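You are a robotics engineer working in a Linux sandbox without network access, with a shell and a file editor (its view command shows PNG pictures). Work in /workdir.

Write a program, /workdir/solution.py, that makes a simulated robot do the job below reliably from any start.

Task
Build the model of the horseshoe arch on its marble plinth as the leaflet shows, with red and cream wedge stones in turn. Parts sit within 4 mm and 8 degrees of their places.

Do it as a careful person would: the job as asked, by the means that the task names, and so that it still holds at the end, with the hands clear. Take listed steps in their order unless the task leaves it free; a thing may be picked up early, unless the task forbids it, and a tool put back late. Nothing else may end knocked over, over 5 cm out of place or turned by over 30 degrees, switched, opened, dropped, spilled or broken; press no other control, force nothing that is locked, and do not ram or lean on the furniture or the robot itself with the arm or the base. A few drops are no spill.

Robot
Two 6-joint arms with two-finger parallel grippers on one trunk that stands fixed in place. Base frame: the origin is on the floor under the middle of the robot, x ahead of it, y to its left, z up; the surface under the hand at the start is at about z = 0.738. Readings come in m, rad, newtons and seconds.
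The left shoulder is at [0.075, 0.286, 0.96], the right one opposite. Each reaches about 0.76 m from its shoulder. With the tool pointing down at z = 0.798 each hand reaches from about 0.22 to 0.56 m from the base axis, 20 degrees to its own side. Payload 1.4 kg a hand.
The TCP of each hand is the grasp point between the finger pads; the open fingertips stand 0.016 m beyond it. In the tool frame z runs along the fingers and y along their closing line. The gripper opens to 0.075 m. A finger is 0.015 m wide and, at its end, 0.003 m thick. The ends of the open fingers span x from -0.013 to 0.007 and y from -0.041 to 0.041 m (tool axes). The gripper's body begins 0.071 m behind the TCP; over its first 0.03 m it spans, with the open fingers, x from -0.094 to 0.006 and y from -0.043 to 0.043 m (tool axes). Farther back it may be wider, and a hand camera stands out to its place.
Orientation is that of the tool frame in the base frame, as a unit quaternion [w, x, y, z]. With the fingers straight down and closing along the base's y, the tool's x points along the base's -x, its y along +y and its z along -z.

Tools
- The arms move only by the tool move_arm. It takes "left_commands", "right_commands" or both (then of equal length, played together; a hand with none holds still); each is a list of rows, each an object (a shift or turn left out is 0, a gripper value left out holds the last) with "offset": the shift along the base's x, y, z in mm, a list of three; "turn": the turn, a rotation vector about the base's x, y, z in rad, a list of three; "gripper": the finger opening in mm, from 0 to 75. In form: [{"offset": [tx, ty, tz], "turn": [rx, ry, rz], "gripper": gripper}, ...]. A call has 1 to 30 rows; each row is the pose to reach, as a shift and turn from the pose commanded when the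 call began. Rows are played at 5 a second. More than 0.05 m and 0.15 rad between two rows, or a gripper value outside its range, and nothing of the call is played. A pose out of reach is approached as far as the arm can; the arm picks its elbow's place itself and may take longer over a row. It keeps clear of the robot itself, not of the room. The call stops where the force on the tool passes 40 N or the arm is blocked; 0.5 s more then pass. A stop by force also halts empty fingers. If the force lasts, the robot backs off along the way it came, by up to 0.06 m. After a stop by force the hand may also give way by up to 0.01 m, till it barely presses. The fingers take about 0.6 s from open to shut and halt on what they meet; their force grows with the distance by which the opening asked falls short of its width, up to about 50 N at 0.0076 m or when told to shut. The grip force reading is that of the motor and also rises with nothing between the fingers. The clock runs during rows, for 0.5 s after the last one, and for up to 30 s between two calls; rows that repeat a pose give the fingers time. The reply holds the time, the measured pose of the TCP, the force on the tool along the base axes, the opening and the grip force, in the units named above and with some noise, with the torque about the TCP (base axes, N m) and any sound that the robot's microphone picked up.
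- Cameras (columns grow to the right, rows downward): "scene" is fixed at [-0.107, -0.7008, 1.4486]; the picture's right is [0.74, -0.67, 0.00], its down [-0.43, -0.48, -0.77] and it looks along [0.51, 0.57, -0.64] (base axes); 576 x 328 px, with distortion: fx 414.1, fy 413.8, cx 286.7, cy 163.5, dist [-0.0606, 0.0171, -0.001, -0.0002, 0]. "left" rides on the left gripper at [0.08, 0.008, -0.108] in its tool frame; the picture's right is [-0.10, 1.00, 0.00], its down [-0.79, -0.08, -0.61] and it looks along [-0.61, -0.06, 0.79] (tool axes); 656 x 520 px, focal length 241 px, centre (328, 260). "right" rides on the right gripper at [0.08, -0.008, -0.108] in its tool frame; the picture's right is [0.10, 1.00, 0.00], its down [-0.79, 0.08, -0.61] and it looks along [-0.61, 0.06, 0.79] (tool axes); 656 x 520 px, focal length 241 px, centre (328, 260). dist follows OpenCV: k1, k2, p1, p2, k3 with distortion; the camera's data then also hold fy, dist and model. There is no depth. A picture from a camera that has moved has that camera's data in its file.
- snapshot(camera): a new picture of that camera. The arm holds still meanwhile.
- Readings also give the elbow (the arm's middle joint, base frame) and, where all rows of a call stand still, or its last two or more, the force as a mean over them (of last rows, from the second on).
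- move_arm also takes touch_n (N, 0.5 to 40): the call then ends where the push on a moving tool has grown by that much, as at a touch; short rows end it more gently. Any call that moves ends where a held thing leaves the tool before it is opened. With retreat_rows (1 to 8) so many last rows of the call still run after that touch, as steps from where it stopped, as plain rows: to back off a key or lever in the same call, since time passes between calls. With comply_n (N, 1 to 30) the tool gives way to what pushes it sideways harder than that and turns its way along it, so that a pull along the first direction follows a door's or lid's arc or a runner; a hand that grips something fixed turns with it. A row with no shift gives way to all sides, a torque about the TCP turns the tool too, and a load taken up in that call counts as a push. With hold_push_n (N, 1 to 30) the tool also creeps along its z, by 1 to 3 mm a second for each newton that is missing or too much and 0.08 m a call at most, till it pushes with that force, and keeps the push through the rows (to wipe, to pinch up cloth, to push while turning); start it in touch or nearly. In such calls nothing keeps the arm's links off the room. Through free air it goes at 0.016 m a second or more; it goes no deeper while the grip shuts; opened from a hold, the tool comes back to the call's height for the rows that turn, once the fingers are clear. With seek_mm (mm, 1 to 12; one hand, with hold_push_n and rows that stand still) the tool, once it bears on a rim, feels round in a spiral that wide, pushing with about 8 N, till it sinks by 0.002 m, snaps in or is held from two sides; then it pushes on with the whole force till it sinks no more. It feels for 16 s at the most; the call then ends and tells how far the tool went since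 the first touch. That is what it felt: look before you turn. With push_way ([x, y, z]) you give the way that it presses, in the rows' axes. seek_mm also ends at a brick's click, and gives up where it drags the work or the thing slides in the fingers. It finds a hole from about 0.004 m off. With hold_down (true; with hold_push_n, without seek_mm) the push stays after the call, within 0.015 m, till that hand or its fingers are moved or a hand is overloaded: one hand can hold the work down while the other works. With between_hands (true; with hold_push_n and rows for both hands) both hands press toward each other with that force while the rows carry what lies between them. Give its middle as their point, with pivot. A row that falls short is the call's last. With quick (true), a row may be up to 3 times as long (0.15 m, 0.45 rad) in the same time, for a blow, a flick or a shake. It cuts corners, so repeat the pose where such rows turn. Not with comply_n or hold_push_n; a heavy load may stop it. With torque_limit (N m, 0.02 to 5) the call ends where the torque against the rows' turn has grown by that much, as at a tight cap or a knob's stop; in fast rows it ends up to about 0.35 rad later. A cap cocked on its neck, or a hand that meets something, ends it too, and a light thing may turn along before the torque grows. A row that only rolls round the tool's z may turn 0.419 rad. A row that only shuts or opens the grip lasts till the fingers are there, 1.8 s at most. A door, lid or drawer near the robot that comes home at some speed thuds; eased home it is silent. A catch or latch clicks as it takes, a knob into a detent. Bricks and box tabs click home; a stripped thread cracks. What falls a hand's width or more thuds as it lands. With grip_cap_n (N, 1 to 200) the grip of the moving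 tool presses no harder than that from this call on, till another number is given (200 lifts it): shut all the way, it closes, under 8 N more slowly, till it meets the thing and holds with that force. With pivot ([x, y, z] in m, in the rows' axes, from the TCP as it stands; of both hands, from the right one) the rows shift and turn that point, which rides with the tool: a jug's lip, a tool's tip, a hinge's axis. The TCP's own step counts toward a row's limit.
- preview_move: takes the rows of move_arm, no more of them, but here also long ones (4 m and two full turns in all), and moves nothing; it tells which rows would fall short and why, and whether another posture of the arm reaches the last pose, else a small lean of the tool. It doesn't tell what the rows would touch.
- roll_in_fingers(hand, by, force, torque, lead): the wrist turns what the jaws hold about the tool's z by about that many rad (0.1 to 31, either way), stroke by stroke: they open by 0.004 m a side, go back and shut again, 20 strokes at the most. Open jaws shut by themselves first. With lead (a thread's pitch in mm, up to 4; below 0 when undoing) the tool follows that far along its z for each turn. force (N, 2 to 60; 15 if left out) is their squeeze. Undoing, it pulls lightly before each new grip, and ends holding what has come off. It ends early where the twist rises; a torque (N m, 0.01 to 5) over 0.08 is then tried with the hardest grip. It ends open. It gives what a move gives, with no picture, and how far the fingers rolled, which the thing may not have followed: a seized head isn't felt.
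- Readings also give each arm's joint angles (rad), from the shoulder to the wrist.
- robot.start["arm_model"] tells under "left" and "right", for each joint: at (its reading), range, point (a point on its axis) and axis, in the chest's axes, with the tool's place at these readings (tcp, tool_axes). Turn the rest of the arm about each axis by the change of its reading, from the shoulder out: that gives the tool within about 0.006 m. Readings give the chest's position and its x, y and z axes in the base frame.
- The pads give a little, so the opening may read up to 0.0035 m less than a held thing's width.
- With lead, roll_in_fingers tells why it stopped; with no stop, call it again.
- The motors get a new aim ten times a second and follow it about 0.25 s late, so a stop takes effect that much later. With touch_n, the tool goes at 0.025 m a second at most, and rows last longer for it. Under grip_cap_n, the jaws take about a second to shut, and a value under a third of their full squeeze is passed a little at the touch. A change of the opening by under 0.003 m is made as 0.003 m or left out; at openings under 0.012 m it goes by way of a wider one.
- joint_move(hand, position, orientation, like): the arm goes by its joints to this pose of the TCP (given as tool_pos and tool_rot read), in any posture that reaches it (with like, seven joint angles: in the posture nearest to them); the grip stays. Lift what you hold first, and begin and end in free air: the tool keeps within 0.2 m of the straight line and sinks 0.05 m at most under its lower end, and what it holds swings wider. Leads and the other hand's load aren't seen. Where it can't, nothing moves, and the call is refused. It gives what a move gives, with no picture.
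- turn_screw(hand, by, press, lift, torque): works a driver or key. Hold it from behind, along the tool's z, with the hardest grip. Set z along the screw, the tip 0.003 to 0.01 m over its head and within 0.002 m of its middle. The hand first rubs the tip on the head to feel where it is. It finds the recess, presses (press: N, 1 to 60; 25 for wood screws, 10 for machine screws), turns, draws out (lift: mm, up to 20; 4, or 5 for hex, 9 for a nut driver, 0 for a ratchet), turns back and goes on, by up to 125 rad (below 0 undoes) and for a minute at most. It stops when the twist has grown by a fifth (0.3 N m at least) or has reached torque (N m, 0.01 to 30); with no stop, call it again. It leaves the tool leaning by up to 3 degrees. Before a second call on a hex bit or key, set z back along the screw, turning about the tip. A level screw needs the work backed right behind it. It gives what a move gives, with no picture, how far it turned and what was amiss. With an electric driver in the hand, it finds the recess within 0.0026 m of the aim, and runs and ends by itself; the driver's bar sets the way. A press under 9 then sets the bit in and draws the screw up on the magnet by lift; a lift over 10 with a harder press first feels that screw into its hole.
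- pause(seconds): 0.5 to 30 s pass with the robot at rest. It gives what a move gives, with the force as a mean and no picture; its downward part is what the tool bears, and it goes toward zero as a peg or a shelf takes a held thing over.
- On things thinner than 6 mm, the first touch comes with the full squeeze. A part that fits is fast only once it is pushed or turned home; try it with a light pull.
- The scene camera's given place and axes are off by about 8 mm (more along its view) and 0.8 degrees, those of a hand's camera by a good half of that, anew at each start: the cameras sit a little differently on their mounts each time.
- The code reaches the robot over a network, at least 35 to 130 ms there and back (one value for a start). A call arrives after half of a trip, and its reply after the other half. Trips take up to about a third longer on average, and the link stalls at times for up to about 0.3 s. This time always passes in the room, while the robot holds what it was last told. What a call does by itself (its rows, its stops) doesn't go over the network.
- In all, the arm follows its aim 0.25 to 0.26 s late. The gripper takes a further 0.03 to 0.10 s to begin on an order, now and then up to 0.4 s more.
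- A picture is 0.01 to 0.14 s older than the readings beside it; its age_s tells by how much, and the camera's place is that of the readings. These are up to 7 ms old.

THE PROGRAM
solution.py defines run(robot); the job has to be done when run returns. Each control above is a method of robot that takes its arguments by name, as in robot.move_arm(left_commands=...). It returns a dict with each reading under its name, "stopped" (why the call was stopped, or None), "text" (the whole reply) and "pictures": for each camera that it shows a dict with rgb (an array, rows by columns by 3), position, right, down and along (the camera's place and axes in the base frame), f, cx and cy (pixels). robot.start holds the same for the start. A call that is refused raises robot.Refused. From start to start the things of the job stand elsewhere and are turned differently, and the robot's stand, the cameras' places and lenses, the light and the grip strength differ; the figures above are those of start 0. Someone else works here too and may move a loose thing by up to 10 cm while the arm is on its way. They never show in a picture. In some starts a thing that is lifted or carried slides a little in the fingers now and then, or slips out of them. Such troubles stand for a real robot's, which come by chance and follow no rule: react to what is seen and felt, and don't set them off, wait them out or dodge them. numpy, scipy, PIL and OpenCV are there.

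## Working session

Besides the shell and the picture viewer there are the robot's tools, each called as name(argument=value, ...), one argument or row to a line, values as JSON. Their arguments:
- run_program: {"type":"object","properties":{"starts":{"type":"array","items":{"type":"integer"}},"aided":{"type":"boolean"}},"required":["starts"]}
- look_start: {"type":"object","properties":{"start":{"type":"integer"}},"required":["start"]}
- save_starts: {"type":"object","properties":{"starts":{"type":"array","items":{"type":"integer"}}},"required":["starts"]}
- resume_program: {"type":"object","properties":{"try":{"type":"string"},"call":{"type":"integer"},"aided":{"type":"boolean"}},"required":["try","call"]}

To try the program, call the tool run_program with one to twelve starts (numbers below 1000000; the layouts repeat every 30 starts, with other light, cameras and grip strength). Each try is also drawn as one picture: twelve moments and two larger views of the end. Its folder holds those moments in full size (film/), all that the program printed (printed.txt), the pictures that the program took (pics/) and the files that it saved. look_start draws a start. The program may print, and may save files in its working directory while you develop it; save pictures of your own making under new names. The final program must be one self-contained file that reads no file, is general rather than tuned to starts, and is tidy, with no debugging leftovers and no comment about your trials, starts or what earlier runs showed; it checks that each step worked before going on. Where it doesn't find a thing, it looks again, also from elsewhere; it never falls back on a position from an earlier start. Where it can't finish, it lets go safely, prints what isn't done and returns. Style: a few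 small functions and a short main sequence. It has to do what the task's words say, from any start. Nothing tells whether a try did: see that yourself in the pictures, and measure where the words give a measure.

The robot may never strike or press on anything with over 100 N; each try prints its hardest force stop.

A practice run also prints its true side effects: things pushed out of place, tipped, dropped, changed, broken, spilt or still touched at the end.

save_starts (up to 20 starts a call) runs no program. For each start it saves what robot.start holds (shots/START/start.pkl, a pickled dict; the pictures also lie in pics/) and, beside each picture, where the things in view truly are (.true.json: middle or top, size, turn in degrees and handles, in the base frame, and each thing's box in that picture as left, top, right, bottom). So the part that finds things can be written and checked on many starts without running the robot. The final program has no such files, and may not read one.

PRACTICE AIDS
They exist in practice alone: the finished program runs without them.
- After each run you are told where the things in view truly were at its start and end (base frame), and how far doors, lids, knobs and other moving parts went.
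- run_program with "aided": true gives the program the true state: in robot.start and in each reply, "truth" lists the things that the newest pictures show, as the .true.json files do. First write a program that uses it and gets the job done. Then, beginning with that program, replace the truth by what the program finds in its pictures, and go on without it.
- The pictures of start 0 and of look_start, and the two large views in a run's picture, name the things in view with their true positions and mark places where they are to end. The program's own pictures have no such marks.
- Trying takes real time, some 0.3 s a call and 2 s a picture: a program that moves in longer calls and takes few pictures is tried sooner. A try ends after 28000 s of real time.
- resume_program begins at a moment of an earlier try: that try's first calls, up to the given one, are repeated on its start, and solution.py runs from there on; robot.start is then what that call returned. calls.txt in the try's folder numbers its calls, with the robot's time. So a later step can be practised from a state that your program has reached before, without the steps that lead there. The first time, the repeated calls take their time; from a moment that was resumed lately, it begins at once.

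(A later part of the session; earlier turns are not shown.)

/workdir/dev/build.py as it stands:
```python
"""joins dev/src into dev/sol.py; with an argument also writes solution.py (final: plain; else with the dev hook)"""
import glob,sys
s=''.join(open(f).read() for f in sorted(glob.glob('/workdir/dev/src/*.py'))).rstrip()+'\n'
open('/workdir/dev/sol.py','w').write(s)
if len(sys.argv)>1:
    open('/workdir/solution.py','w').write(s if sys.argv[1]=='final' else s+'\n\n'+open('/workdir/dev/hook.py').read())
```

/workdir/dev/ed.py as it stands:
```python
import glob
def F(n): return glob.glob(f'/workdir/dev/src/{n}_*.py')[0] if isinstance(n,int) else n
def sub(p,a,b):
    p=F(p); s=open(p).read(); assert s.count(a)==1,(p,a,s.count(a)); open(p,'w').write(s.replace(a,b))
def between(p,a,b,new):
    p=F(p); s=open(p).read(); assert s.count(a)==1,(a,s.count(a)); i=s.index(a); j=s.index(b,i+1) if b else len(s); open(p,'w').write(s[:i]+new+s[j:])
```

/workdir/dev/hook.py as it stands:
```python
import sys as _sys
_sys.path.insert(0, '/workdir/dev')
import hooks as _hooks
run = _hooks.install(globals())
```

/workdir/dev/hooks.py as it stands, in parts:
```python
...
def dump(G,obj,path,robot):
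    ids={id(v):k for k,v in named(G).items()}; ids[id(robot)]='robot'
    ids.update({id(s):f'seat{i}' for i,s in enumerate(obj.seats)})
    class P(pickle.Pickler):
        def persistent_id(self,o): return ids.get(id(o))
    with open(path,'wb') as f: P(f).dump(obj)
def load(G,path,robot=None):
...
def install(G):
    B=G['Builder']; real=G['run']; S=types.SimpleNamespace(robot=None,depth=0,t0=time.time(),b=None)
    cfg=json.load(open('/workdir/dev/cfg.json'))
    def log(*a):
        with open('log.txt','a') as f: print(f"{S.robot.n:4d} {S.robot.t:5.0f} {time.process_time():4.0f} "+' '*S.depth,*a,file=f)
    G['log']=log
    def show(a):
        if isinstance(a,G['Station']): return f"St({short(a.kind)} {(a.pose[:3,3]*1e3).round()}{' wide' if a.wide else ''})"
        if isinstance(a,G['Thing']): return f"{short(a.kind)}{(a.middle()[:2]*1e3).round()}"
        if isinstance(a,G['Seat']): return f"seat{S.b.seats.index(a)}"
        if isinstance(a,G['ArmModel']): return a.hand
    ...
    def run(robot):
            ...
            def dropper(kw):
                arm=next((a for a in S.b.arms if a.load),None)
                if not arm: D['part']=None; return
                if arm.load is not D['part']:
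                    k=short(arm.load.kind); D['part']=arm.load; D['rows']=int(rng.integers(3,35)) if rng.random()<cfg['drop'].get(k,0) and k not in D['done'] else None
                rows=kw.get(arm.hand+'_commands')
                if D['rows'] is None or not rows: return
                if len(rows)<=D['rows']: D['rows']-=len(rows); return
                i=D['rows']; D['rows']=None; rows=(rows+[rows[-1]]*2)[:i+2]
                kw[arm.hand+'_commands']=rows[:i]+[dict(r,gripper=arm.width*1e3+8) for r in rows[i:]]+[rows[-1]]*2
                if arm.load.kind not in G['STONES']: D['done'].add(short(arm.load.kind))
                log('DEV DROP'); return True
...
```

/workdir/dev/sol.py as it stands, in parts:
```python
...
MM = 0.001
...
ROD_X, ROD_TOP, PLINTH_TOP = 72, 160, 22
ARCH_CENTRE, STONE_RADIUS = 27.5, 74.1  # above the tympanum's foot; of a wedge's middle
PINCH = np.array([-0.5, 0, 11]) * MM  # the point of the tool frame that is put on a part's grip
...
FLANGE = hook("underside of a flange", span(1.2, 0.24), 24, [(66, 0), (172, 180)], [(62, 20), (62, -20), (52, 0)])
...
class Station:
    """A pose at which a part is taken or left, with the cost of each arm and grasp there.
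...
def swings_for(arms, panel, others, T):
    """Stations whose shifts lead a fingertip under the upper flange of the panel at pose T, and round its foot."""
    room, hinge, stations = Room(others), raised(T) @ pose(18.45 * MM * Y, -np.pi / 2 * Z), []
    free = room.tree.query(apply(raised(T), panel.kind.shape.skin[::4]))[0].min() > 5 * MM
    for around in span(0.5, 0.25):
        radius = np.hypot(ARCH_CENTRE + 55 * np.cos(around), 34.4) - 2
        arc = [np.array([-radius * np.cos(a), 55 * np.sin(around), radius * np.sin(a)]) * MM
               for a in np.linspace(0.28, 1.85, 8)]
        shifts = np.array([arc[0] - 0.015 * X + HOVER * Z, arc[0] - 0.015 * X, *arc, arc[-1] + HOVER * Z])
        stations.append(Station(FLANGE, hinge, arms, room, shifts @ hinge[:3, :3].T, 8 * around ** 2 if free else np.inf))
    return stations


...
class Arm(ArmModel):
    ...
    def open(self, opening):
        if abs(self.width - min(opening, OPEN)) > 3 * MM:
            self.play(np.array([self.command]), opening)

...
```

View /workdir/tmp/m.png

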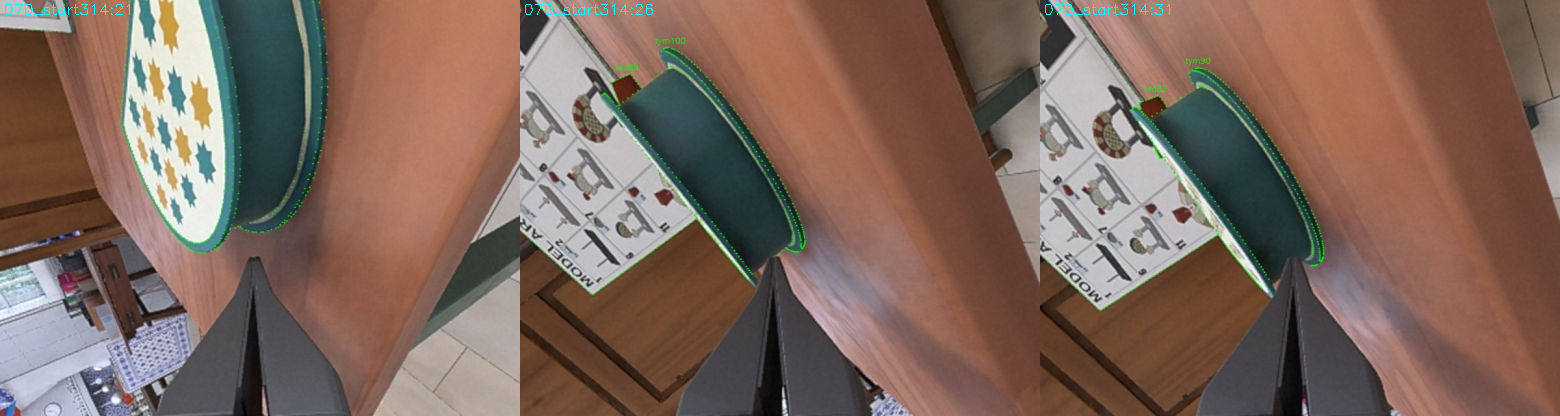

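```bash
cd /workdir/dev; export OMP_NUM_THREADS=1; python - <<'E'
from ed import *
between(50,"        radius = np.hypot(ARCH_CENTRE","        stations.append(Station(FLANGE","""        y, radius = 55 * np.sin(around), np.hypot(ARCH_CENTRE + 55 * np.cos(around), 30)
        arc = [(-radius * np.cos(a), y, radius * np.sin(a) + 4) for a in np.linspace(0.23, np.pi / 2, 7)]
        lead_in = [np.add(arc[0], (-15, 0, rise)) for rise in (40, 0)]
        shifts = np.array([*lead_in, *arc, (46, y, radius), (46, y, radius + 40)]) * MM  # the foot may slide a little
""")
sub('hooks.py',"rng.integers(3,35)","rng.integers(*cfg.get('rows',(3,35)))")
import json
c=json.load(open('cfg0.json')); c.update(drop={'tympanum':1},rows=[7,30],stop_after=9,max_time=2000); json.dump(c,open('cfg.json','w'))
E
python build.py x
```

```text
(no output)
```

run_program(
  starts=[2000,2001,2002,2004,2005,2006,2007,2008,2009,2010,2011,2066],
)

```text
start 2000: the program ran to its end; ended at 2133 s after 643 calls; force stops 0; side effects: none; picture: runs/071_start2000/film.png
truly, at the start (base frame, m): marble plinth middle [0.474, -0.055, 0.827], turned -94.0 degrees; column foot middle [0.288, -0.106, 0.755], turned -61.0 degrees; column shaft middle [0.491, 0.166, 0.782], turned 149.0 degrees; column capital middle [0.456, 0.353, 0.759], turned 163.0 degrees; springer block middle [0.445, 0.425, 0.765], turned -152.0 degrees; column foot middle [0.289, -0.418, 0.755], turned -165.0 degrees; column shaft middle [0.379, -0.167, 0.782], turned 2.0 degrees; column capital middle [0.433, -0.412, 0.759], turned 7.0 degrees; springer block middle [0.596, -0.456, 0.765], turned -18.0 degrees; tympanum panel middle [0.39, 0.212, 0.791], turned -2.0 degrees; red wedge stone middle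 [0.338, 0.106, 0.76], turned -99.0 degrees; cream wedge stone middle [0.393, -0.25, 0.76], turned -65.0 degrees; red wedge stone middle [0.591, 0.202, 0.76], turned -62.0 degrees; cream wedge stone middle [0.366, -0.334, 0.76], turned -116.0 degrees; red wedge stone middle [0.353, -0.087, 0.76], turned -82.0 degrees; cream wedge stone middle [0.395, 0.084, 0.76], turned -89.0 degrees
truly, at the end (base frame, m): marble plinth middle [0.474, -0.055, 0.827], turned -94.0 degrees; column foot middle [0.478, 0.018, 0.777], turned 96.0 degrees; column shaft middle [0.478, 0.018, 0.82], turned 130.0 degrees; column capital middle [0.478, 0.018, 0.867], turned 104.0 degrees; springer block middle [0.478, 0.013, 0.897], turned 86.0 degrees; column foot middle [0.469, -0.126, 0.777], turned -138.0 degrees; column shaft middle [0.47, -0.126, 0.82], turned -14.0 degrees; column capital middle [0.469, -0.126, 0.867], turned 47.0 degrees; springer block middle [0.469, -0.122, 0.897], turned -94.0 degrees; tympanum panel middle [0.36, 0.003, 0.784], turned -97.0 degrees; red wedge stone middle [0.338, 0.106, 0.76], turned -99.0 degrees; cream wedge stone middle [0.393, -0.25, 0.76], turned -65.0 degrees; red wedge stone middle [0.591, 0.202, 0.76], turned -62.0 degrees; cream wedge stone middle [0.366, -0.334, 0.76], turned -116.0 degrees; red wedge stone middle [0.353, -0.087, 0.76], turned -82.0 degrees; cream wedge stone middle [0.395, 0.084, 0.76], turned -89.0 degrees
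7 setbacks; calls 643 pics 227 cpu 951 MB 278 real 2664; stopped by dev

start 2001: the program ran to its end; ended at 558 s after 268 calls; force stops 0; side effects: arch wedge4 is still touched; picture: runs/071_start2001/film.png
truly, at the start (base frame, m): marble plinth middle [0.496, -0.044, 0.822], turned -101.0 degrees; column foot middle [0.416, 0.283, 0.75], turned -69.0 degrees; column shaft middle [0.526, 0.35, 0.777], turned -64.0 degrees; column capital middle [0.429, 0.183, 0.754], turned -64.0 degrees; springer block middle [0.713, 0.264, 0.76], turned -145.0 degrees; column foot middle [0.37, -0.399, 0.75], turned -61.0 degrees; column shaft middle [0.591, -0.063, 0.777], turned -122.0 degrees; column capital middle [0.633, -0.336, 0.754], turned -171.0 degrees; springer block middle [0.474, -0.29, 0.76], turned 59.0 degrees; tympanum panel middle [0.533, 0.288, 0.786], turned 173.0 degrees; red wedge stone middle [0.34, 0.152, 0.755], turned -100.0 degrees; cream wedge stone middle [0.417, -0.24, 0.755], turned -104.0 degrees; red wedge stone middle [0.582, 0.222, 0.755], turned -89.0 degrees; cream wedge stone middle [0.456, -0.398, 0.755], turned -124.0 degrees; red wedge stone middle [0.34, -0.099, 0.755], turned -94.0 degrees; cream wedge stone middle [0.4, 0.105, 0.755], turned -126.0 degrees
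truly, at the end (base frame, m): marble plinth middle [0.496, -0.044, 0.822], turned -101.0 degrees; column foot middle [0.51, 0.026, 0.772], turned 48.0 degrees; column shaft middle [0.51, 0.027, 0.815], turned -75.0 degrees; column capital middle [0.51, 0.027, 0.862], turned -75.0 degrees; springer block middle [0.483, -0.11, 0.892], turned -101.0 degrees; column foot middle [0.483, -0.114, 0.772], turned -175.0 degrees; column shaft middle [0.482, -0.114, 0.815], turned -115.0 degrees; column capital middle [0.482, -0.114, 0.862], turned -154.0 degrees; springer block middle [0.509, 0.022, 0.892], turned 79.0 degrees; tympanum panel middle [0.496, -0.044, 0.926], turned 79.0 degrees; red wedge stone middle [0.34, 0.152, 0.755], turned -100.0 degrees; cream wedge stone middle [0.417, -0.24, 0.755], turned -104.0 degrees; red wedge stone middle [0.582, 0.222, 0.755], turned -89.0 degrees; cream wedge stone middle [0.456, -0.398, 0.755], turned -124.0 degrees; red wedge stone middle [0.338, -0.1, 0.792], turned -95.0 degrees; cream wedge stone middle [0.4, 0.105, 0.755], turned -126.0 degrees
1 setbacks; calls 268 pics 87 cpu 80 MB 234 real 651; stopped by dev

start 2002: the program ran to its end; ended at 2036 s after 735 calls; force stops 0; side effects: arch tympanum on the floor; picture: runs/071_start2002/film.png
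truly, at the start (base frame, m): marble plinth middle [0.476, 0.008, 0.827], turned -86.0 degrees; column foot middle [0.605, 0.139, 0.755], turned -124.0 degrees; column shaft middle [0.475, 0.489, 0.782], turned -159.0 degrees; column capital middle [0.627, 0.432, 0.759], turned 61.0 degrees; springer block middle [0.468, 0.362, 0.765], turned 2.0 degrees; column foot middle [0.603, 0.007, 0.755], turned -14.0 degrees; column shaft middle [0.666, -0.254, 0.782], turned -137.0 degrees; column capital middle [0.474, -0.354, 0.759], turned 91.0 degrees; springer block middle [0.589, -0.367, 0.765], turned 2.0 degrees; tympanum panel middle [0.364, 0.316, 0.791], turned -116.0 degrees; red wedge stone middle [0.335, 0.104, 0.76], turned -83.0 degrees; cream wedge stone middle [0.468, -0.217, 0.76], turned -85.0 degrees; red wedge stone middle [0.528, 0.276, 0.76], turned -58.0 degrees; cream wedge stone middle [0.522, -0.181, 0.76], turned -93.0 degrees; red wedge stone middle [0.358, -0.088, 0.76], turned -117.0 degrees; cream wedge stone middle [0.489, 0.2, 0.76], turned -98.0 degrees
truly, at the end (base frame, m): marble plinth middle [0.476, 0.008, 0.827], turned -86.0 degrees; column foot middle [0.471, 0.079, 0.777], turned -152.0 degrees; column shaft middle [0.471, 0.08, 0.82], turned 154.0 degrees; column capital middle [0.47, 0.08, 0.867], turned 17.0 degrees; springer block middle [0.481, -0.059, 0.897], turned -86.0 degrees; column foot middle [0.482, -0.064, 0.777], turned 8.0 degrees; column shaft middle [0.481, -0.064, 0.82], turned -106.0 degrees; column capital middle [0.481, -0.064, 0.867], turned 137.0 degrees; springer block middle [0.471, 0.075, 0.897], turned 94.0 degrees; red wedge stone middle [0.335, 0.103, 0.76], turned -83.0 degrees; cream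 wedge stone middle [0.468, -0.217, 0.76], turned -85.0 degrees; red wedge stone middle [0.528, 0.276, 0.76], turned -58.0 degrees; cream wedge stone middle [0.522, -0.181, 0.76], turned -93.0 degrees; red wedge stone middle [0.358, -0.088, 0.76], turned -117.0 degrees; cream wedge stone middle [0.489, 0.2, 0.76], turned -98.0 degrees; red wedge stone middle [0.541, -0.272, 0.76], turned -53.0 degrees
10 setbacks; calls 735 pics 260 cpu 659 MB 290 real 2308; stopped by dev

start 2004: the program ran to its end; ended at 691 s after 333 calls; force stops 0; side effects: none; picture: runs/071_start2004/film.png
truly, at the start (base frame, m): marble plinth middle [0.483, -0.076, 0.814], turned -84.0 degrees; column foot middle [0.373, 0.273, 0.742], turned -141.0 degrees; column shaft middle [0.443, 0.221, 0.769], turned 25.0 degrees; column capital middle [0.572, 0.123, 0.746], turned 116.0 degrees; springer block middle [0.361, 0.363, 0.752], turned 26.0 degrees; column foot middle [0.434, -0.449, 0.742], turned -145.0 degrees; column shaft middle [0.511, -0.253, 0.769], turned 77.0 degrees; column capital middle [0.624, -0.403, 0.746], turned -141.0 degrees; springer block middle [0.423, -0.534, 0.752], turned -116.0 degrees; tympanum panel middle [0.264, 0.313, 0.778], turned 84.0 degrees; red wedge stone middle [0.414, 0.111, 0.747], turned -112.0 degrees; cream wedge stone middle [0.375, -0.226, 0.747], turned -58.0 degrees; red wedge stone middle [0.474, 0.148, 0.747], turned -70.0 degrees; cream wedge stone middle [0.411, -0.362, 0.747], turned -122.0 degrees; red wedge stone middle [0.381, -0.065, 0.747], turned -87.0 degrees; cream wedge stone middle [0.294, 0.049, 0.747], turned -113.0 degrees
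truly, at the end (base frame, m): marble plinth middle [0.483, -0.076, 0.814], turned -84.0 degrees; column foot middle [0.476, -0.005, 0.764], turned 45.0 degrees; column shaft middle [0.476, -0.004, 0.807], turned -6.0 degrees; column capital middle [0.476, -0.005, 0.854], turned 94.0 degrees; springer block middle [0.476, -0.009, 0.884], turned 96.0 degrees; column foot middle [0.491, -0.147, 0.764], turned -79.0 degrees; column shaft middle [0.492, -0.147, 0.807], turned 96.0 degrees; column capital middle [0.491, -0.148, 0.854], turned -97.0 degrees; springer block middle [0.491, -0.143, 0.884], turned -83.0 degrees; tympanum panel middle [0.483, -0.076, 0.918], turned 96.0 degrees; red wedge stone middle [0.414, 0.111, 0.747], turned -112.0 degrees; cream wedge stone middle [0.375, -0.226, 0.747], turned -58.0 degrees; red wedge stone middle [0.474, 0.148, 0.747], turned -70.0 degrees; cream wedge stone middle [0.411, -0.362, 0.747], turned -122.0 degrees; red wedge stone middle [0.381, -0.065, 0.747], turned -87.0 degrees; cream wedge stone middle [0.294, 0.049, 0.747], turned -113.0 degrees
1 setbacks; calls 333 pics 111 cpu 104 MB 275 real 840; stopped by dev

start 2005: the program ran to its end; ended at 1076 s after 460 calls; force stops 0; side effects: none; picture: runs/071_start2005/film.png
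truly, at the start (base frame, m): marble plinth middle [0.488, 0.065, 0.824], turned -92.0 degrees; column foot middle [0.544, 0.559, 0.752], turned 123.0 degrees; column shaft middle [0.403, 0.186, 0.779], turned 7.0 degrees; column capital middle [0.368, 0.25, 0.756], turned -1.0 degrees; springer block middle [0.59, 0.224, 0.762], turned -152.0 degrees; column foot middle [0.549, -0.331, 0.752], turned 179.0 degrees; column shaft middle [0.348, -0.26, 0.779], turned -156.0 degrees; column capital middle [0.457, -0.201, 0.756], turned 86.0 degrees; springer block middle [0.584, -0.065, 0.762], turned -167.0 degrees; tympanum panel middle [0.535, 0.411, 0.789], turned 159.0 degrees; red wedge stone middle [0.436, 0.331, 0.757], turned -90.0 degrees; cream wedge stone middle [0.477, -0.121, 0.757], turned -69.0 degrees; red wedge stone middle [0.6, 0.297, 0.757], turned -85.0 degrees; cream wedge stone middle [0.389, -0.097, 0.757], turned -70.0 degrees; red wedge stone middle [0.393, 0.038, 0.757], turned -82.0 degrees; cream wedge stone middle [0.459, 0.237, 0.757], turned -103.0 degrees
truly, at the end (base frame, m): marble plinth middle [0.479, 0.066, 0.824], turned -92.0 degrees; column foot middle [0.481, 0.138, 0.774], turned 75.0 degrees; column shaft middle [0.481, 0.138, 0.817], turned 7.0 degrees; column capital middle [0.481, 0.138, 0.864], turned -77.0 degrees; springer block middle [0.482, 0.134, 0.894], turned 88.0 degrees; column foot middle [0.476, -0.006, 0.774], turned -151.0 degrees; column shaft middle [0.476, -0.006, 0.817], turned 158.0 degrees; column capital middle [0.476, -0.006, 0.864], turned 118.0 degrees; springer block middle [0.476, -0.002, 0.894], turned -92.0 degrees; tympanum panel middle [0.452, 0.081, 0.785], turned -37.0 degrees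; red wedge stone middle [0.436, 0.331, 0.757], turned -90.0 degrees; cream wedge stone middle [0.477, -0.121, 0.757], turned -69.0 degrees; red wedge stone middle [0.6, 0.297, 0.757], turned -85.0 degrees; cream wedge stone middle [0.389, -0.097, 0.757], turned -70.0 degrees; red wedge stone middle [0.393, 0.038, 0.757], turned -82.0 degrees; cream wedge stone middle [0.459, 0.237, 0.757], turned -103.0 degrees
3 setbacks; calls 460 pics 149 cpu 256 MB 274 real 1387; Not in place: tympanum panel, red wedge stone, red wedge stone, cream wedge stone, cream wedge stone, red wedge stone, red wedge stone, cream wedge stone, cream wedge stone, red wedge stone

start 2006: the program ran to its end; ended at 1891 s after 627 calls; force stops 0; side effects: none; picture: runs/071_start2006/film.png
truly, at the start (base frame, m): marble plinth middle [0.46, 0.018, 0.818], turned -89.0 degrees; column foot middle [0.278, 0.117, 0.746], turned -109.0 degrees; column shaft middle [0.596, 0.4, 0.773], turned -144.0 degrees; column capital middle [0.429, 0.295, 0.75], turned 176.0 degrees; springer block middle [0.555, 0.179, 0.756], turned 167.0 degrees; column foot middle [0.573, -0.323, 0.746], turned 58.0 degrees; column shaft middle [0.343, -0.107, 0.773], turned -104.0 degrees; column capital middle [0.346, -0.274, 0.75], turned 86.0 degrees; springer block middle [0.437, -0.426, 0.756], turned -13.0 degrees; tympanum panel middle [0.634, 0.285, 0.783], turned 109.0 degrees; red wedge stone middle [0.276, 0.195, 0.751], turned -71.0 degrees; cream wedge stone middle [0.406, -0.161, 0.751], turned -86.0 degrees; red wedge stone middle [0.494, 0.288, 0.751], turned -88.0 degrees; cream wedge stone middle [0.421, -0.319, 0.751], turned -69.0 degrees; red wedge stone middle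 [0.287, -0.049, 0.751], turned -106.0 degrees; cream wedge stone middle [0.344, 0.234, 0.751], turned -72.0 degrees
truly, at the end (base frame, m): marble plinth middle [0.455, 0.017, 0.818], turned -90.0 degrees; column foot middle [0.456, 0.089, 0.768], turned -68.0 degrees; column shaft middle [0.456, 0.089, 0.811], turned 179.0 degrees; column capital middle [0.456, 0.089, 0.858], turned 143.0 degrees; springer block middle [0.456, 0.085, 0.888], turned 89.0 degrees; column foot middle [0.455, -0.054, 0.768], turned -127.0 degrees; column shaft middle [0.455, -0.054, 0.811], turned -114.0 degrees; column capital middle [0.455, -0.055, 0.858], turned 40.0 degrees; springer block middle [0.455, -0.05, 0.888], turned -91.0 degrees; tympanum panel middle [0.55, 0.022, 0.757], turned 90.0 degrees; red wedge stone middle [0.494, 0.288, 0.751], turned -88.0 degrees; cream wedge stone middle [0.421, -0.319, 0.751], turned -69.0 degrees; red wedge stone middle [0.462, -0.229, 0.751], turned -98.0 degrees; cream wedge stone middle [0.344, 0.073, 0.751], turned -102.0 degrees
13 setbacks; calls 627 pics 202 cpu 723 MB 586 real 2494; Not in place: tympanum panel, red wedge stone, red wedge stone, cream wedge stone, cream wedge stone, red wedge stone, red wedge stone, cream wedge stone, cream wedge stone, red wedge stone

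start 2007: the program ran to its end; ended at 660 s after 308 calls; force stops 0; side effects: none; picture: runs/071_start2007/film.png
truly, at the start (base frame, m): marble plinth middle [0.484, 0.027, 0.824], turned -93.0 degrees; column foot middle [0.582, -0.036, 0.752], turned -77.0 degrees; column shaft middle [0.533, 0.433, 0.779], turned 172.0 degrees; column capital middle [0.62, 0.453, 0.756], turned 0.0 degrees; springer block middle [0.447, 0.267, 0.762], turned -177.0 degrees; column foot middle [0.368, -0.295, 0.752], turned -136.0 degrees; column shaft middle [0.646, 0.06, 0.779], turned -174.0 degrees; column capital middle [0.603, -0.292, 0.756], turned -139.0 degrees; springer block middle [0.408, -0.396, 0.762], turned 99.0 degrees; tympanum panel middle [0.424, 0.418, 0.789], turned -121.0 degrees; red wedge stone middle [0.369, 0.23, 0.757], turned -86.0 degrees; cream wedge stone middle [0.437, -0.155, 0.757], turned -96.0 degrees; red wedge stone middle [0.652, 0.277, 0.757], turned -79.0 degrees; cream wedge stone middle [0.449, -0.245, 0.757], turned -99.0 degrees; red wedge stone middle [0.353, -0.042, 0.757], turned -82.0 degrees; cream wedge stone middle [0.523, 0.212, 0.757], turned -92.0 degrees
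truly, at the end (base frame, m): marble plinth middle [0.484, 0.027, 0.824], turned -93.0 degrees; column foot middle [0.487, 0.099, 0.774], turned -93.0 degrees; column shaft middle [0.487, 0.099, 0.817], turned 128.0 degrees; column capital middle [0.487, 0.099, 0.864], turned -52.0 degrees; springer block middle [0.486, 0.094, 0.894], turned 86.0 degrees; column foot middle [0.48, -0.045, 0.774], turned -86.0 degrees; column shaft middle [0.479, -0.045, 0.817], turned -170.0 degrees; column capital middle [0.48, -0.045, 0.864], turned -108.0 degrees; springer block middle [0.48, -0.041, 0.894], turned -93.0 degrees; tympanum panel middle [0.482, 0.026, 0.929], turned 87.0 degrees; red wedge stone middle [0.369, 0.23, 0.757], turned -86.0 degrees; cream wedge stone middle [0.437, -0.155, 0.757], turned -96.0 degrees; red wedge stone middle [0.652, 0.277, 0.757], turned -79.0 degrees; cream wedge stone middle [0.449, -0.245, 0.757], turned -99.0 degrees; red wedge stone middle [0.353, -0.042, 0.757], turned -82.0 degrees; red wedge stone middle [0.532, -0.152, 0.757], turned -74.0 degrees
2 setbacks; calls 308 pics 108 cpu 116 MB 272 real 796; stopped by dev

start 2008: the program ran to its end; ended at 721 s after 370 calls; force stops 0; side effects: none; picture: runs/071_start2008/film.png
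truly, at the start (base frame, m): marble plinth middle [0.483, -0.019, 0.818], turned -97.0 degrees; column foot middle [0.736, 0.287, 0.746], turned 162.0 degrees; column shaft middle [0.63, 0.017, 0.773], turned 77.0 degrees; column capital middle [0.559, 0.182, 0.75], turned 122.0 degrees; springer block middle [0.362, 0.263, 0.756], turned -29.0 degrees; column foot middle [0.612, -0.047, 0.746], turned 66.0 degrees; column shaft middle [0.497, -0.265, 0.773], turned -17.0 degrees; column capital middle [0.761, -0.378, 0.75], turned -22.0 degrees; springer block middle [0.63, -0.281, 0.756], turned -93.0 degrees; tympanum panel middle [0.483, 0.375, 0.783], turned -104.0 degrees; red wedge stone middle [0.335, 0.193, 0.751], turned -94.0 degrees; cream wedge stone middle [0.421, -0.192, 0.751], turned -102.0 degrees; red wedge stone middle [0.551, 0.273, 0.751], turned -64.0 degrees; cream wedge stone middle [0.473, -0.345, 0.751], turned -67.0 degrees; red wedge stone middle [0.384, -0.04, 0.751], turned -80.0 degrees; cream wedge stone middle [0.341, 0.125, 0.751], turned -60.0 degrees
truly, at the end (base frame, m): marble plinth middle [0.483, -0.019, 0.818], turned -97.0 degrees; column foot middle [0.491, 0.053, 0.768], turned 143.0 degrees; column shaft middle [0.491, 0.053, 0.811], turned 88.0 degrees; column capital middle [0.491, 0.053, 0.858], turned 117.0 degrees; springer block middle [0.491, 0.048, 0.888], turned 83.0 degrees; column foot middle [0.473, -0.091, 0.768], turned 47.0 degrees; column shaft middle [0.474, -0.09, 0.811], turned -1.0 degrees; column capital middle [0.474, -0.09, 0.858], turned 24.0 degrees; springer block middle [0.474, -0.086, 0.888], turned -96.0 degrees; tympanum panel middle [0.483, -0.018, 0.923], turned -97.0 degrees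; red wedge stone middle [0.335, 0.193, 0.751], turned -94.0 degrees; cream wedge stone middle [0.421, -0.192, 0.751], turned -102.0 degrees; red wedge stone middle [0.551, 0.273, 0.751], turned -64.0 degrees; cream wedge stone middle [0.473, -0.345, 0.751], turned -67.0 degrees; red wedge stone middle [0.384, -0.04, 0.751], turned -80.0 degrees; cream wedge stone middle [0.341, 0.125, 0.751], turned -60.0 degrees
2 setbacks; calls 370 pics 134 cpu 101 MB 284 real 914; stopped by dev

start 2009: the program ran to its end; ended at 1087 s after 418 calls; force stops 0; side effects: none; picture: runs/071_start2009/film.png
truly, at the start (base frame, m): marble plinth middle [0.483, 0.071, 0.822], turned -85.0 degrees; column foot middle [0.627, 0.095, 0.75], turned 114.0 degrees; column shaft middle [0.301, 0.334, 0.777], turned 150.0 degrees; column capital middle [0.486, 0.439, 0.754], turned -114.0 degrees; springer block middle [0.559, 0.491, 0.76], turned 36.0 degrees; column foot middle [0.606, -0.004, 0.75], turned 72.0 degrees; column shaft middle [0.512, -0.201, 0.777], turned 81.0 degrees; column capital middle [0.401, -0.242, 0.754], turned -109.0 degrees; springer block middle [0.741, -0.235, 0.76], turned -57.0 degrees; tympanum panel middle [0.414, 0.341, 0.786], turned 10.0 degrees; red wedge stone middle [0.341, 0.258, 0.754], turned -75.0 degrees; cream wedge stone middle [0.417, -0.129, 0.754], turned -101.0 degrees; red wedge stone middle [0.509, 0.264, 0.754], turned -122.0 degrees; cream wedge stone middle [0.48, -0.29, 0.754], turned -89.0 degrees; red wedge stone middle [0.33, -0.003, 0.754], turned -92.0 degrees; cream wedge stone middle [0.334, 0.169, 0.754], turned -106.0 degrees
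truly, at the end (base frame, m): marble plinth middle [0.483, 0.071, 0.822], turned -85.0 degrees; column foot middle [0.477, 0.143, 0.772], turned 88.0 degrees; column shaft middle [0.477, 0.143, 0.815], turned -159.0 degrees; column capital middle [0.476, 0.143, 0.862], turned -149.0 degrees; springer block middle [0.489, 0.004, 0.892], turned -85.0 degrees; column foot middle [0.488, 0.0, 0.772], turned 91.0 degrees; column shaft middle [0.488, -0.001, 0.815], turned 108.0 degrees; column capital middle [0.488, -0.001, 0.862], turned -117.0 degrees; springer block middle [0.476, 0.139, 0.892], turned 94.0 degrees; tympanum panel middle [0.482, 0.266, 0.777], turned -41.0 degrees; red wedge stone middle [0.341, 0.258, 0.754], turned -75.0 degrees; cream wedge stone middle [0.417, -0.129, 0.754], turned -101.0 degrees; cream wedge stone middle [0.48, -0.29, 0.754], turned -89.0 degrees; red wedge stone middle [0.33, -0.003, 0.754], turned -92.0 degrees; cream wedge stone middle [0.334, 0.169, 0.754], turned -106.0 degrees; red wedge stone middle [0.487, -0.134, 0.754], turned -57.0 degrees
4 setbacks; calls 418 pics 145 cpu 358 MB 291 real 1447; Not in place: tympanum panel, red wedge stone, red wedge stone, cream wedge stone, cream wedge stone, red wedge stone, red wedge stone, cream wedge stone, cream wedge stone, red wedge stone

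start 2010: the program ran to its end; ended at 1527 s after 608 calls; force stops 0; side effects: none; picture: runs/071_start2010/film.png
truly, at the start (base frame, m): marble plinth middle [0.526, -0.241, 0.829], turned 88.0 degrees; column foot middle [0.279, -0.046, 0.757], turned -4.0 degrees; column shaft middle [0.348, -0.311, 0.784], turned -164.0 degrees; column capital middle [0.37, -0.027, 0.761], turned 177.0 degrees; springer block middle [0.639, -0.037, 0.767], turned 98.0 degrees; column foot middle [0.608, -0.641, 0.757], turned -87.0 degrees; column shaft middle [0.469, -0.717, 0.784], turned -31.0 degrees; column capital middle [0.458, -0.427, 0.761], turned -112.0 degrees; springer block middle [0.426, -0.569, 0.767], turned -90.0 degrees; tympanum panel middle [0.557, 0.08, 0.793], turned 20.0 degrees; red wedge stone middle [0.294, -0.121, 0.762], turned -70.0 degrees; cream wedge stone middle [0.389, -0.403, 0.762], turned -78.0 degrees; red wedge stone middle [0.532, -0.034, 0.762], turned -64.0 degrees; cream wedge stone middle [0.388, -0.477, 0.762], turned -79.0 degrees; red wedge stone middle [0.412, -0.252, 0.762], turned -58.0 degrees; cream wedge stone middle [0.438, -0.134, 0.762], turned -92.0 degrees
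truly, at the end (base frame, m): marble plinth middle [0.514, -0.242, 0.829], turned 69.0 degrees; column foot middle [0.489, -0.31, 0.779], turned -100.0 degrees; column shaft middle [0.488, -0.31, 0.822], turned 133.0 degrees; column capital middle [0.489, -0.31, 0.869], turned 136.0 degrees; springer block middle [0.49, -0.306, 0.899], turned -111.0 degrees; column foot middle [0.539, -0.175, 0.779], turned -44.0 degrees; column shaft middle [0.539, -0.175, 0.822], turned 40.0 degrees; column capital middle [0.54, -0.175, 0.869], turned -90.0 degrees; springer block middle [0.538, -0.179, 0.899], turned 73.0 degrees; tympanum panel middle [0.357, -0.194, 0.768], turned -41.0 degrees; red wedge stone middle [0.293, -0.12, 0.762], turned -69.0 degrees; cream wedge stone middle [0.389, -0.403, 0.762], turned -78.0 degrees; red wedge stone middle [0.532, -0.034, 0.762], turned -64.0 degrees; cream wedge stone middle [0.388, -0.477, 0.762], turned -79.0 degrees; red wedge stone middle [0.502, -0.473, 0.762], turned -32.0 degrees; cream wedge stone middle [0.483, -0.11, 0.762], turned -65.0 degrees
14 setbacks; calls 608 pics 170 cpu 327 MB 386 real 1674; Not in place: tympanum panel, red wedge stone, red wedge stone, cream wedge stone, cream wedge stone, red wedge stone, red wedge stone, cream wedge stone, cream wedge stone, red wedge stone

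start 2011: the program ran to its end; ended at 611 s after 294 calls; force stops 0; side effects: none; picture: runs/071_start2011/film.png
truly, at the start (base frame, m): marble plinth middle [0.447, -0.021, 0.82], turned -95.0 degrees; column foot middle [0.582, 0.044, 0.748], turned -99.0 degrees; column shaft middle [0.546, 0.324, 0.775], turned 74.0 degrees; column capital middle [0.48, 0.362, 0.752], turned -179.0 degrees; springer block middle [0.611, 0.193, 0.758], turned 98.0 degrees; column foot middle [0.51, -0.407, 0.748], turned 81.0 degrees; column shaft middle [0.37, -0.371, 0.775], turned -121.0 degrees; column capital middle [0.514, -0.343, 0.752], turned 96.0 degrees; springer block middle [0.372, -0.453, 0.758], turned -112.0 degrees; tympanum panel middle [0.325, 0.33, 0.785], turned 11.0 degrees; red wedge stone middle [0.313, 0.151, 0.753], turned -74.0 degrees; cream wedge stone middle [0.44, -0.251, 0.753], turned -57.0 degrees; red wedge stone middle [0.55, 0.225, 0.753], turned -90.0 degrees; cream wedge stone middle [0.311, -0.282, 0.753], turned -117.0 degrees; red wedge stone middle [0.341, -0.132, 0.753], turned -100.0 degrees; cream wedge stone middle [0.384, 0.208, 0.753], turned -118.0 degrees
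truly, at the end (base frame, m): marble plinth middle [0.447, -0.021, 0.82], turned -95.0 degrees; column foot middle [0.454, 0.05, 0.77], turned -89.0 degrees; column shaft middle [0.453, 0.05, 0.813], turned 39.0 degrees; column capital middle [0.453, 0.05, 0.86], turned 100.0 degrees; springer block middle [0.453, 0.046, 0.89], turned 84.0 degrees; column foot middle [0.441, -0.093, 0.77], turned 118.0 degrees; column shaft middle [0.441, -0.093, 0.813], turned -44.0 degrees; column capital middle [0.441, -0.093, 0.86], turned 134.0 degrees; springer block middle [0.441, -0.089, 0.89], turned -95.0 degrees; tympanum panel middle [0.447, -0.022, 0.925], turned -95.0 degrees; red wedge stone middle [0.313, 0.151, 0.753], turned -74.0 degrees; cream wedge stone middle [0.44, -0.251, 0.753], turned -57.0 degrees; red wedge stone middle [0.55, 0.225, 0.753], turned -90.0 degrees; cream wedge stone middle [0.311, -0.282, 0.753], turned -117.0 degrees; red wedge stone middle [0.341, -0.132, 0.753], turned -100.0 degrees; cream wedge stone middle [0.384, 0.207, 0.753], turned -118.0 degrees
2 setbacks; calls 294 pics 98 cpu 87 MB 287 real 708; stopped by dev

start 2066: the program ran to its end; ended at 775 s after 361 calls; force stops 0; side effects: none; picture: runs/071_start2066/film.png
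truly, at the start (base frame, m): marble plinth middle [0.656, 0.126, 0.829], turned -89.0 degrees; column foot middle [0.474, 0.225, 0.757], turned -109.0 degrees; column shaft middle [0.792, 0.508, 0.784], turned -144.0 degrees; column capital middle [0.625, 0.403, 0.762], turned 176.0 degrees; springer block middle [0.751, 0.287, 0.767], turned 167.0 degrees; column foot middle [0.769, -0.215, 0.757], turned 58.0 degrees; column shaft middle [0.539, 0.002, 0.784], turned -104.0 degrees; column capital middle [0.542, -0.166, 0.762], turned 86.0 degrees; springer block middle [0.633, -0.318, 0.767], turned -13.0 degrees; tympanum panel middle [0.83, 0.393, 0.794], turned 109.0 degrees; red wedge stone middle [0.472, 0.303, 0.762], turned -71.0 degrees; cream wedge stone middle [0.601, -0.053, 0.762], turned -86.0 degrees; red wedge stone middle [0.69, 0.396, 0.762], turned -88.0 degrees; cream wedge stone middle [0.617, -0.211, 0.762], turned -69.0 degrees; red wedge stone middle [0.483, 0.059, 0.762], turned -105.0 degrees; cream wedge stone middle [0.539, 0.342, 0.762], turned -72.0 degrees
truly, at the end (base frame, m): marble plinth middle [0.482, 0.128, 0.829], turned -89.0 degrees; column foot middle [0.481, 0.2, 0.779], turned -92.0 degrees; column shaft middle [0.792, 0.508, 0.784], turned -144.0 degrees; column capital middle [0.625, 0.403, 0.762], turned 176.0 degrees; springer block middle [0.751, 0.287, 0.767], turned 167.0 degrees; column foot middle [0.483, 0.056, 0.779], turned 86.0 degrees; column shaft middle [0.483, 0.056, 0.822], turned -95.0 degrees; column capital middle [0.542, -0.166, 0.762], turned 86.0 degrees; springer block middle [0.633, -0.318, 0.767], turned -13.0 degrees; tympanum panel middle [0.83, 0.393, 0.794], turned 109.0 degrees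; red wedge stone middle [0.472, 0.303, 0.762], turned -71.0 degrees; cream wedge stone middle [0.601, -0.053, 0.762], turned -86.0 degrees; red wedge stone middle [0.69, 0.396, 0.762], turned -88.0 degrees; cream wedge stone middle [0.617, -0.211, 0.762], turned -69.0 degrees; red wedge stone middle [0.542, -0.095, 0.762], turned -179.0 degrees; cream wedge stone middle [0.539, 0.342, 0.762], turned -72.0 degrees
3 setbacks; calls 361 pics 90 cpu 103 MB 381 real 793; Not in place: column shaft, column capital, column capital, springer block, springer block, tympanum panel, red wedge stone, red wedge stone, cream wedge stone, cream wedge stone, red wedge stone, red wedge stone, cream wedge stone, cream wedge stone, red wedge stone
```

```bash
cd /workdir/dev; export OMP_NUM_THREADS=1; for s in 2000 2001 2002 2004 2005 2006 2007 2008 2009 2010 2011; do echo "== $s: $(sed -n '/DEV DROP/,$p' ../runs/071_start$s/log.txt | grep -E "SETBACK| shove |pick St|forget tym|raise_panel" | sed -E 's/^ *([0-9]+) +[0-9]+ +[0-9]+ +/\1 /; s/!! SETBACK (the|a) //; s/tympanum panel //; s/tympanum//; s/\) .*//; s/ +/ /g; s/\.//g' | grep -v -E "slipped" | head -14 | cut -c1-36 | tr '\n' ';')"; done; cat ends.py | head -20; ls ../runs/071_start2000/film
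```

```text
== 2000: 275 forget [456 -38] ;319 forget [367 10] ;335 forget [371 -5] ;421 forget [370 -2] ;508 forget [367 -4] ;572 forget [364 -9] ;602 forget [369 -2] ;
== 2001: 250 forget [496 -44] ;260 pick St(red [341 -97 751];
== 2002: 264 forget [370 170] ;316 forget [714 -4] ;316 forget [718 137] ;368 forget [ 699 -117] ;368 forget [728 134] ;420 forget [714 -5] ;420 forget [727 131] ;472 forget [712 -4] ;472 forget [716 129] ;524 forget [731 136] ;524 forget [691 33] ;576 forget [712 2] ;576 forget [714 137] ;628 forget [714 -4] ;
== 2004: 298 forget [345 284] ;307 pick St( [297 290 738];
== 2005: 318 forget [485 63] ;360 forget [736 39] ;360 forget [754 178] ;365 pick St(springer [481 -6 870];395 pick St(springer [488 139 870];425 raise_panel [430 96] ;425 shove [430 96] ;437 forget [467 83] ;437 had to be shoved;442 forget [461 83] ;457 forget [748 115] ;459 raise_panel [458 82] ;459 shove [458 82] ;
== 2006: 261 forget [459 15] ;267 raise_panel [576 61] ;267 shove [576 61] ;279 forget [551 32] ;279 had to be shoved;294 raise_panel [554 47] ;294 shove [554 47] ;314 forget [524 25] ;314 had to be shoved;361 forget [550 4] ;366 raise_panel [544 6] ;366 shove [544 6] ;385 forget [516 -22] ;385 had to be shoved;
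== 2007: 274 forget [439 316] ;280 pick St( [400 297 738];
== 2008: 306 forget [440 257] ;314 pick St( [378 269 738];
== 2009: 304 forget [476 210] ;401 forget [474 269] ;405 forget [720 299] ;414 forget [723 238] ;417 raise_panel [482 268] ;417 shove [482 268] ;
== 2010: 335 forget [ 523 -198] ;348 raise_panel [ 363 -137] ;348 shove [ 363 -137] ;369 forget [ 506 -175] ;369 had to be shoved;373 raise_panel [ 432 -110] ;389 forget [ 387 -154] ;389 had to be raised;398 raise_panel [ 422 -115] ;398 pick St(red [ 421 -240 751];413 raise_panel [ 423 -115] ;427 forget [ 381 -163] ;427 had to be raised;436 raise_panel [ 412 -125] ;
== 2011: 261 forget [366 206] ;269 pick St( [366 276 738];
"""ends.py PREFIX: mosaic of each try's last picture"""
import glob,sys,cv2,numpy as np
T=[]
for d in sorted(glob.glob(f'/workdir/runs/{sys.argv[1]}_*')):
    f=sorted(glob.glob(d+'/pics/*.png'),key=lambda f:int(f.split('/')[-1].split('_')[0]))[-1]
    im=cv2.imread(f)[0:360,128:528].copy(); im=cv2.resize(im[::-1,::-1],(360,324),interpolation=cv2.INTER_AREA)
    cv2.putText(im,d.split('start')[1],(5,20),0,.7,(255,255,0),2); T.append(im)
T+=[0*T[0]]*(-len(T)%4)
cv2.imwrite('/workdir/tmp/m.png',np.vstack([np.hstack(T[i:i+4]) for i in range(0,len(T),4)]))
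00_0s.png
01_62s.png
02_108s.png
03_191s.png
04_311s.png
05_486s.png
06_679s.png
07_940s.png
08_1176s.png
09_1451s.png
10_1737s.png
11_2133s.png
```

```bash
cd /workdir; ls; ls dev; cat dev/cfg.json; echo; cat dev/cfg0.json; wc -l dev/src/*.py; ls runs | tail -20
```

```text
dev
pics
runs
shots
solution.py
start0
tmp
__pycache__
ba.py
base.py
build.py
cams.py
cams2.py
cams3.py
cams4.py
cams5.py
cams6.py
cfg.json
cfg0.json
cols.py
ctl.py
ctl2.py
dith.py
dry.py
e1.py
e30.py
e31.py
ed.py
ends.py
far.py
fing.py
fing2.py
fitcams.py
fold.py
geo.py
hook.py
hooks.py
kin.py
kin2.py
lg.sh
low.py
low2.py
m2.py
mont.py
oor.py
res.py
res2.py
rp.py
rs.py
sb.py
sc.py
shifts.py
shr.py
slips.py
sol.py
src
st.py
t1.py
t17.py
t2.py
t26.py
t27.py
t28.py
t29.py
t3.py
t30.py
t31.py
t32.py
t33.py
t4.py
t5.py
t6.py
t63.py
t69.py
t71.py
t77.py
t81.py
t83.py
tall.sh
tb.py
tin.py
tin2.py
tl.py
tmap.py
tmem.py
tp.py
tp2.py
tplan.py
tr.py
tr2.py
ts.py
tt.py
txt.py
x1.py
{"max_time": 2000, "trace": ["survey", "look_at", "inspect", "pick", "place", "advance_to", "push_home", "set_aside", "make_room", "pull_rod", "draw_plinth_near", "fetch_shut_in", "shove", "raise_panel", "free", "push_plinth", "push"], "drop": {"tympanum": 1}, "rows": [7, 30], "stop_after": 9}
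{"max_time": 4500, "trace": ["survey", "look_at", "inspect", "pick", "place", "advance_to", "push_home", "set_aside", "make_room", "pull_rod", "draw_plinth_near", "fetch_shut_in", "shove", "raise_panel", "free", "push_plinth", "push"]}   166 dev/src/10_geometry.py
   276 dev/src/20_parts.py
   291 dev/src/30_belief.py
   396 dev/src/40_finding.py
   450 dev/src/50_planning.py
   714 dev/src/60_acting.py
  2293 total
058_start317
064_start317
065_start322
066_start322
067_start322
068_start314
069_start314
070_start314
071_start2000
071_start2001
071_start2002
071_start2004
071_start2005
071_start2006
071_start2007
071_start2008
071_start2009
071_start2010
071_start2011
071_start2066
```

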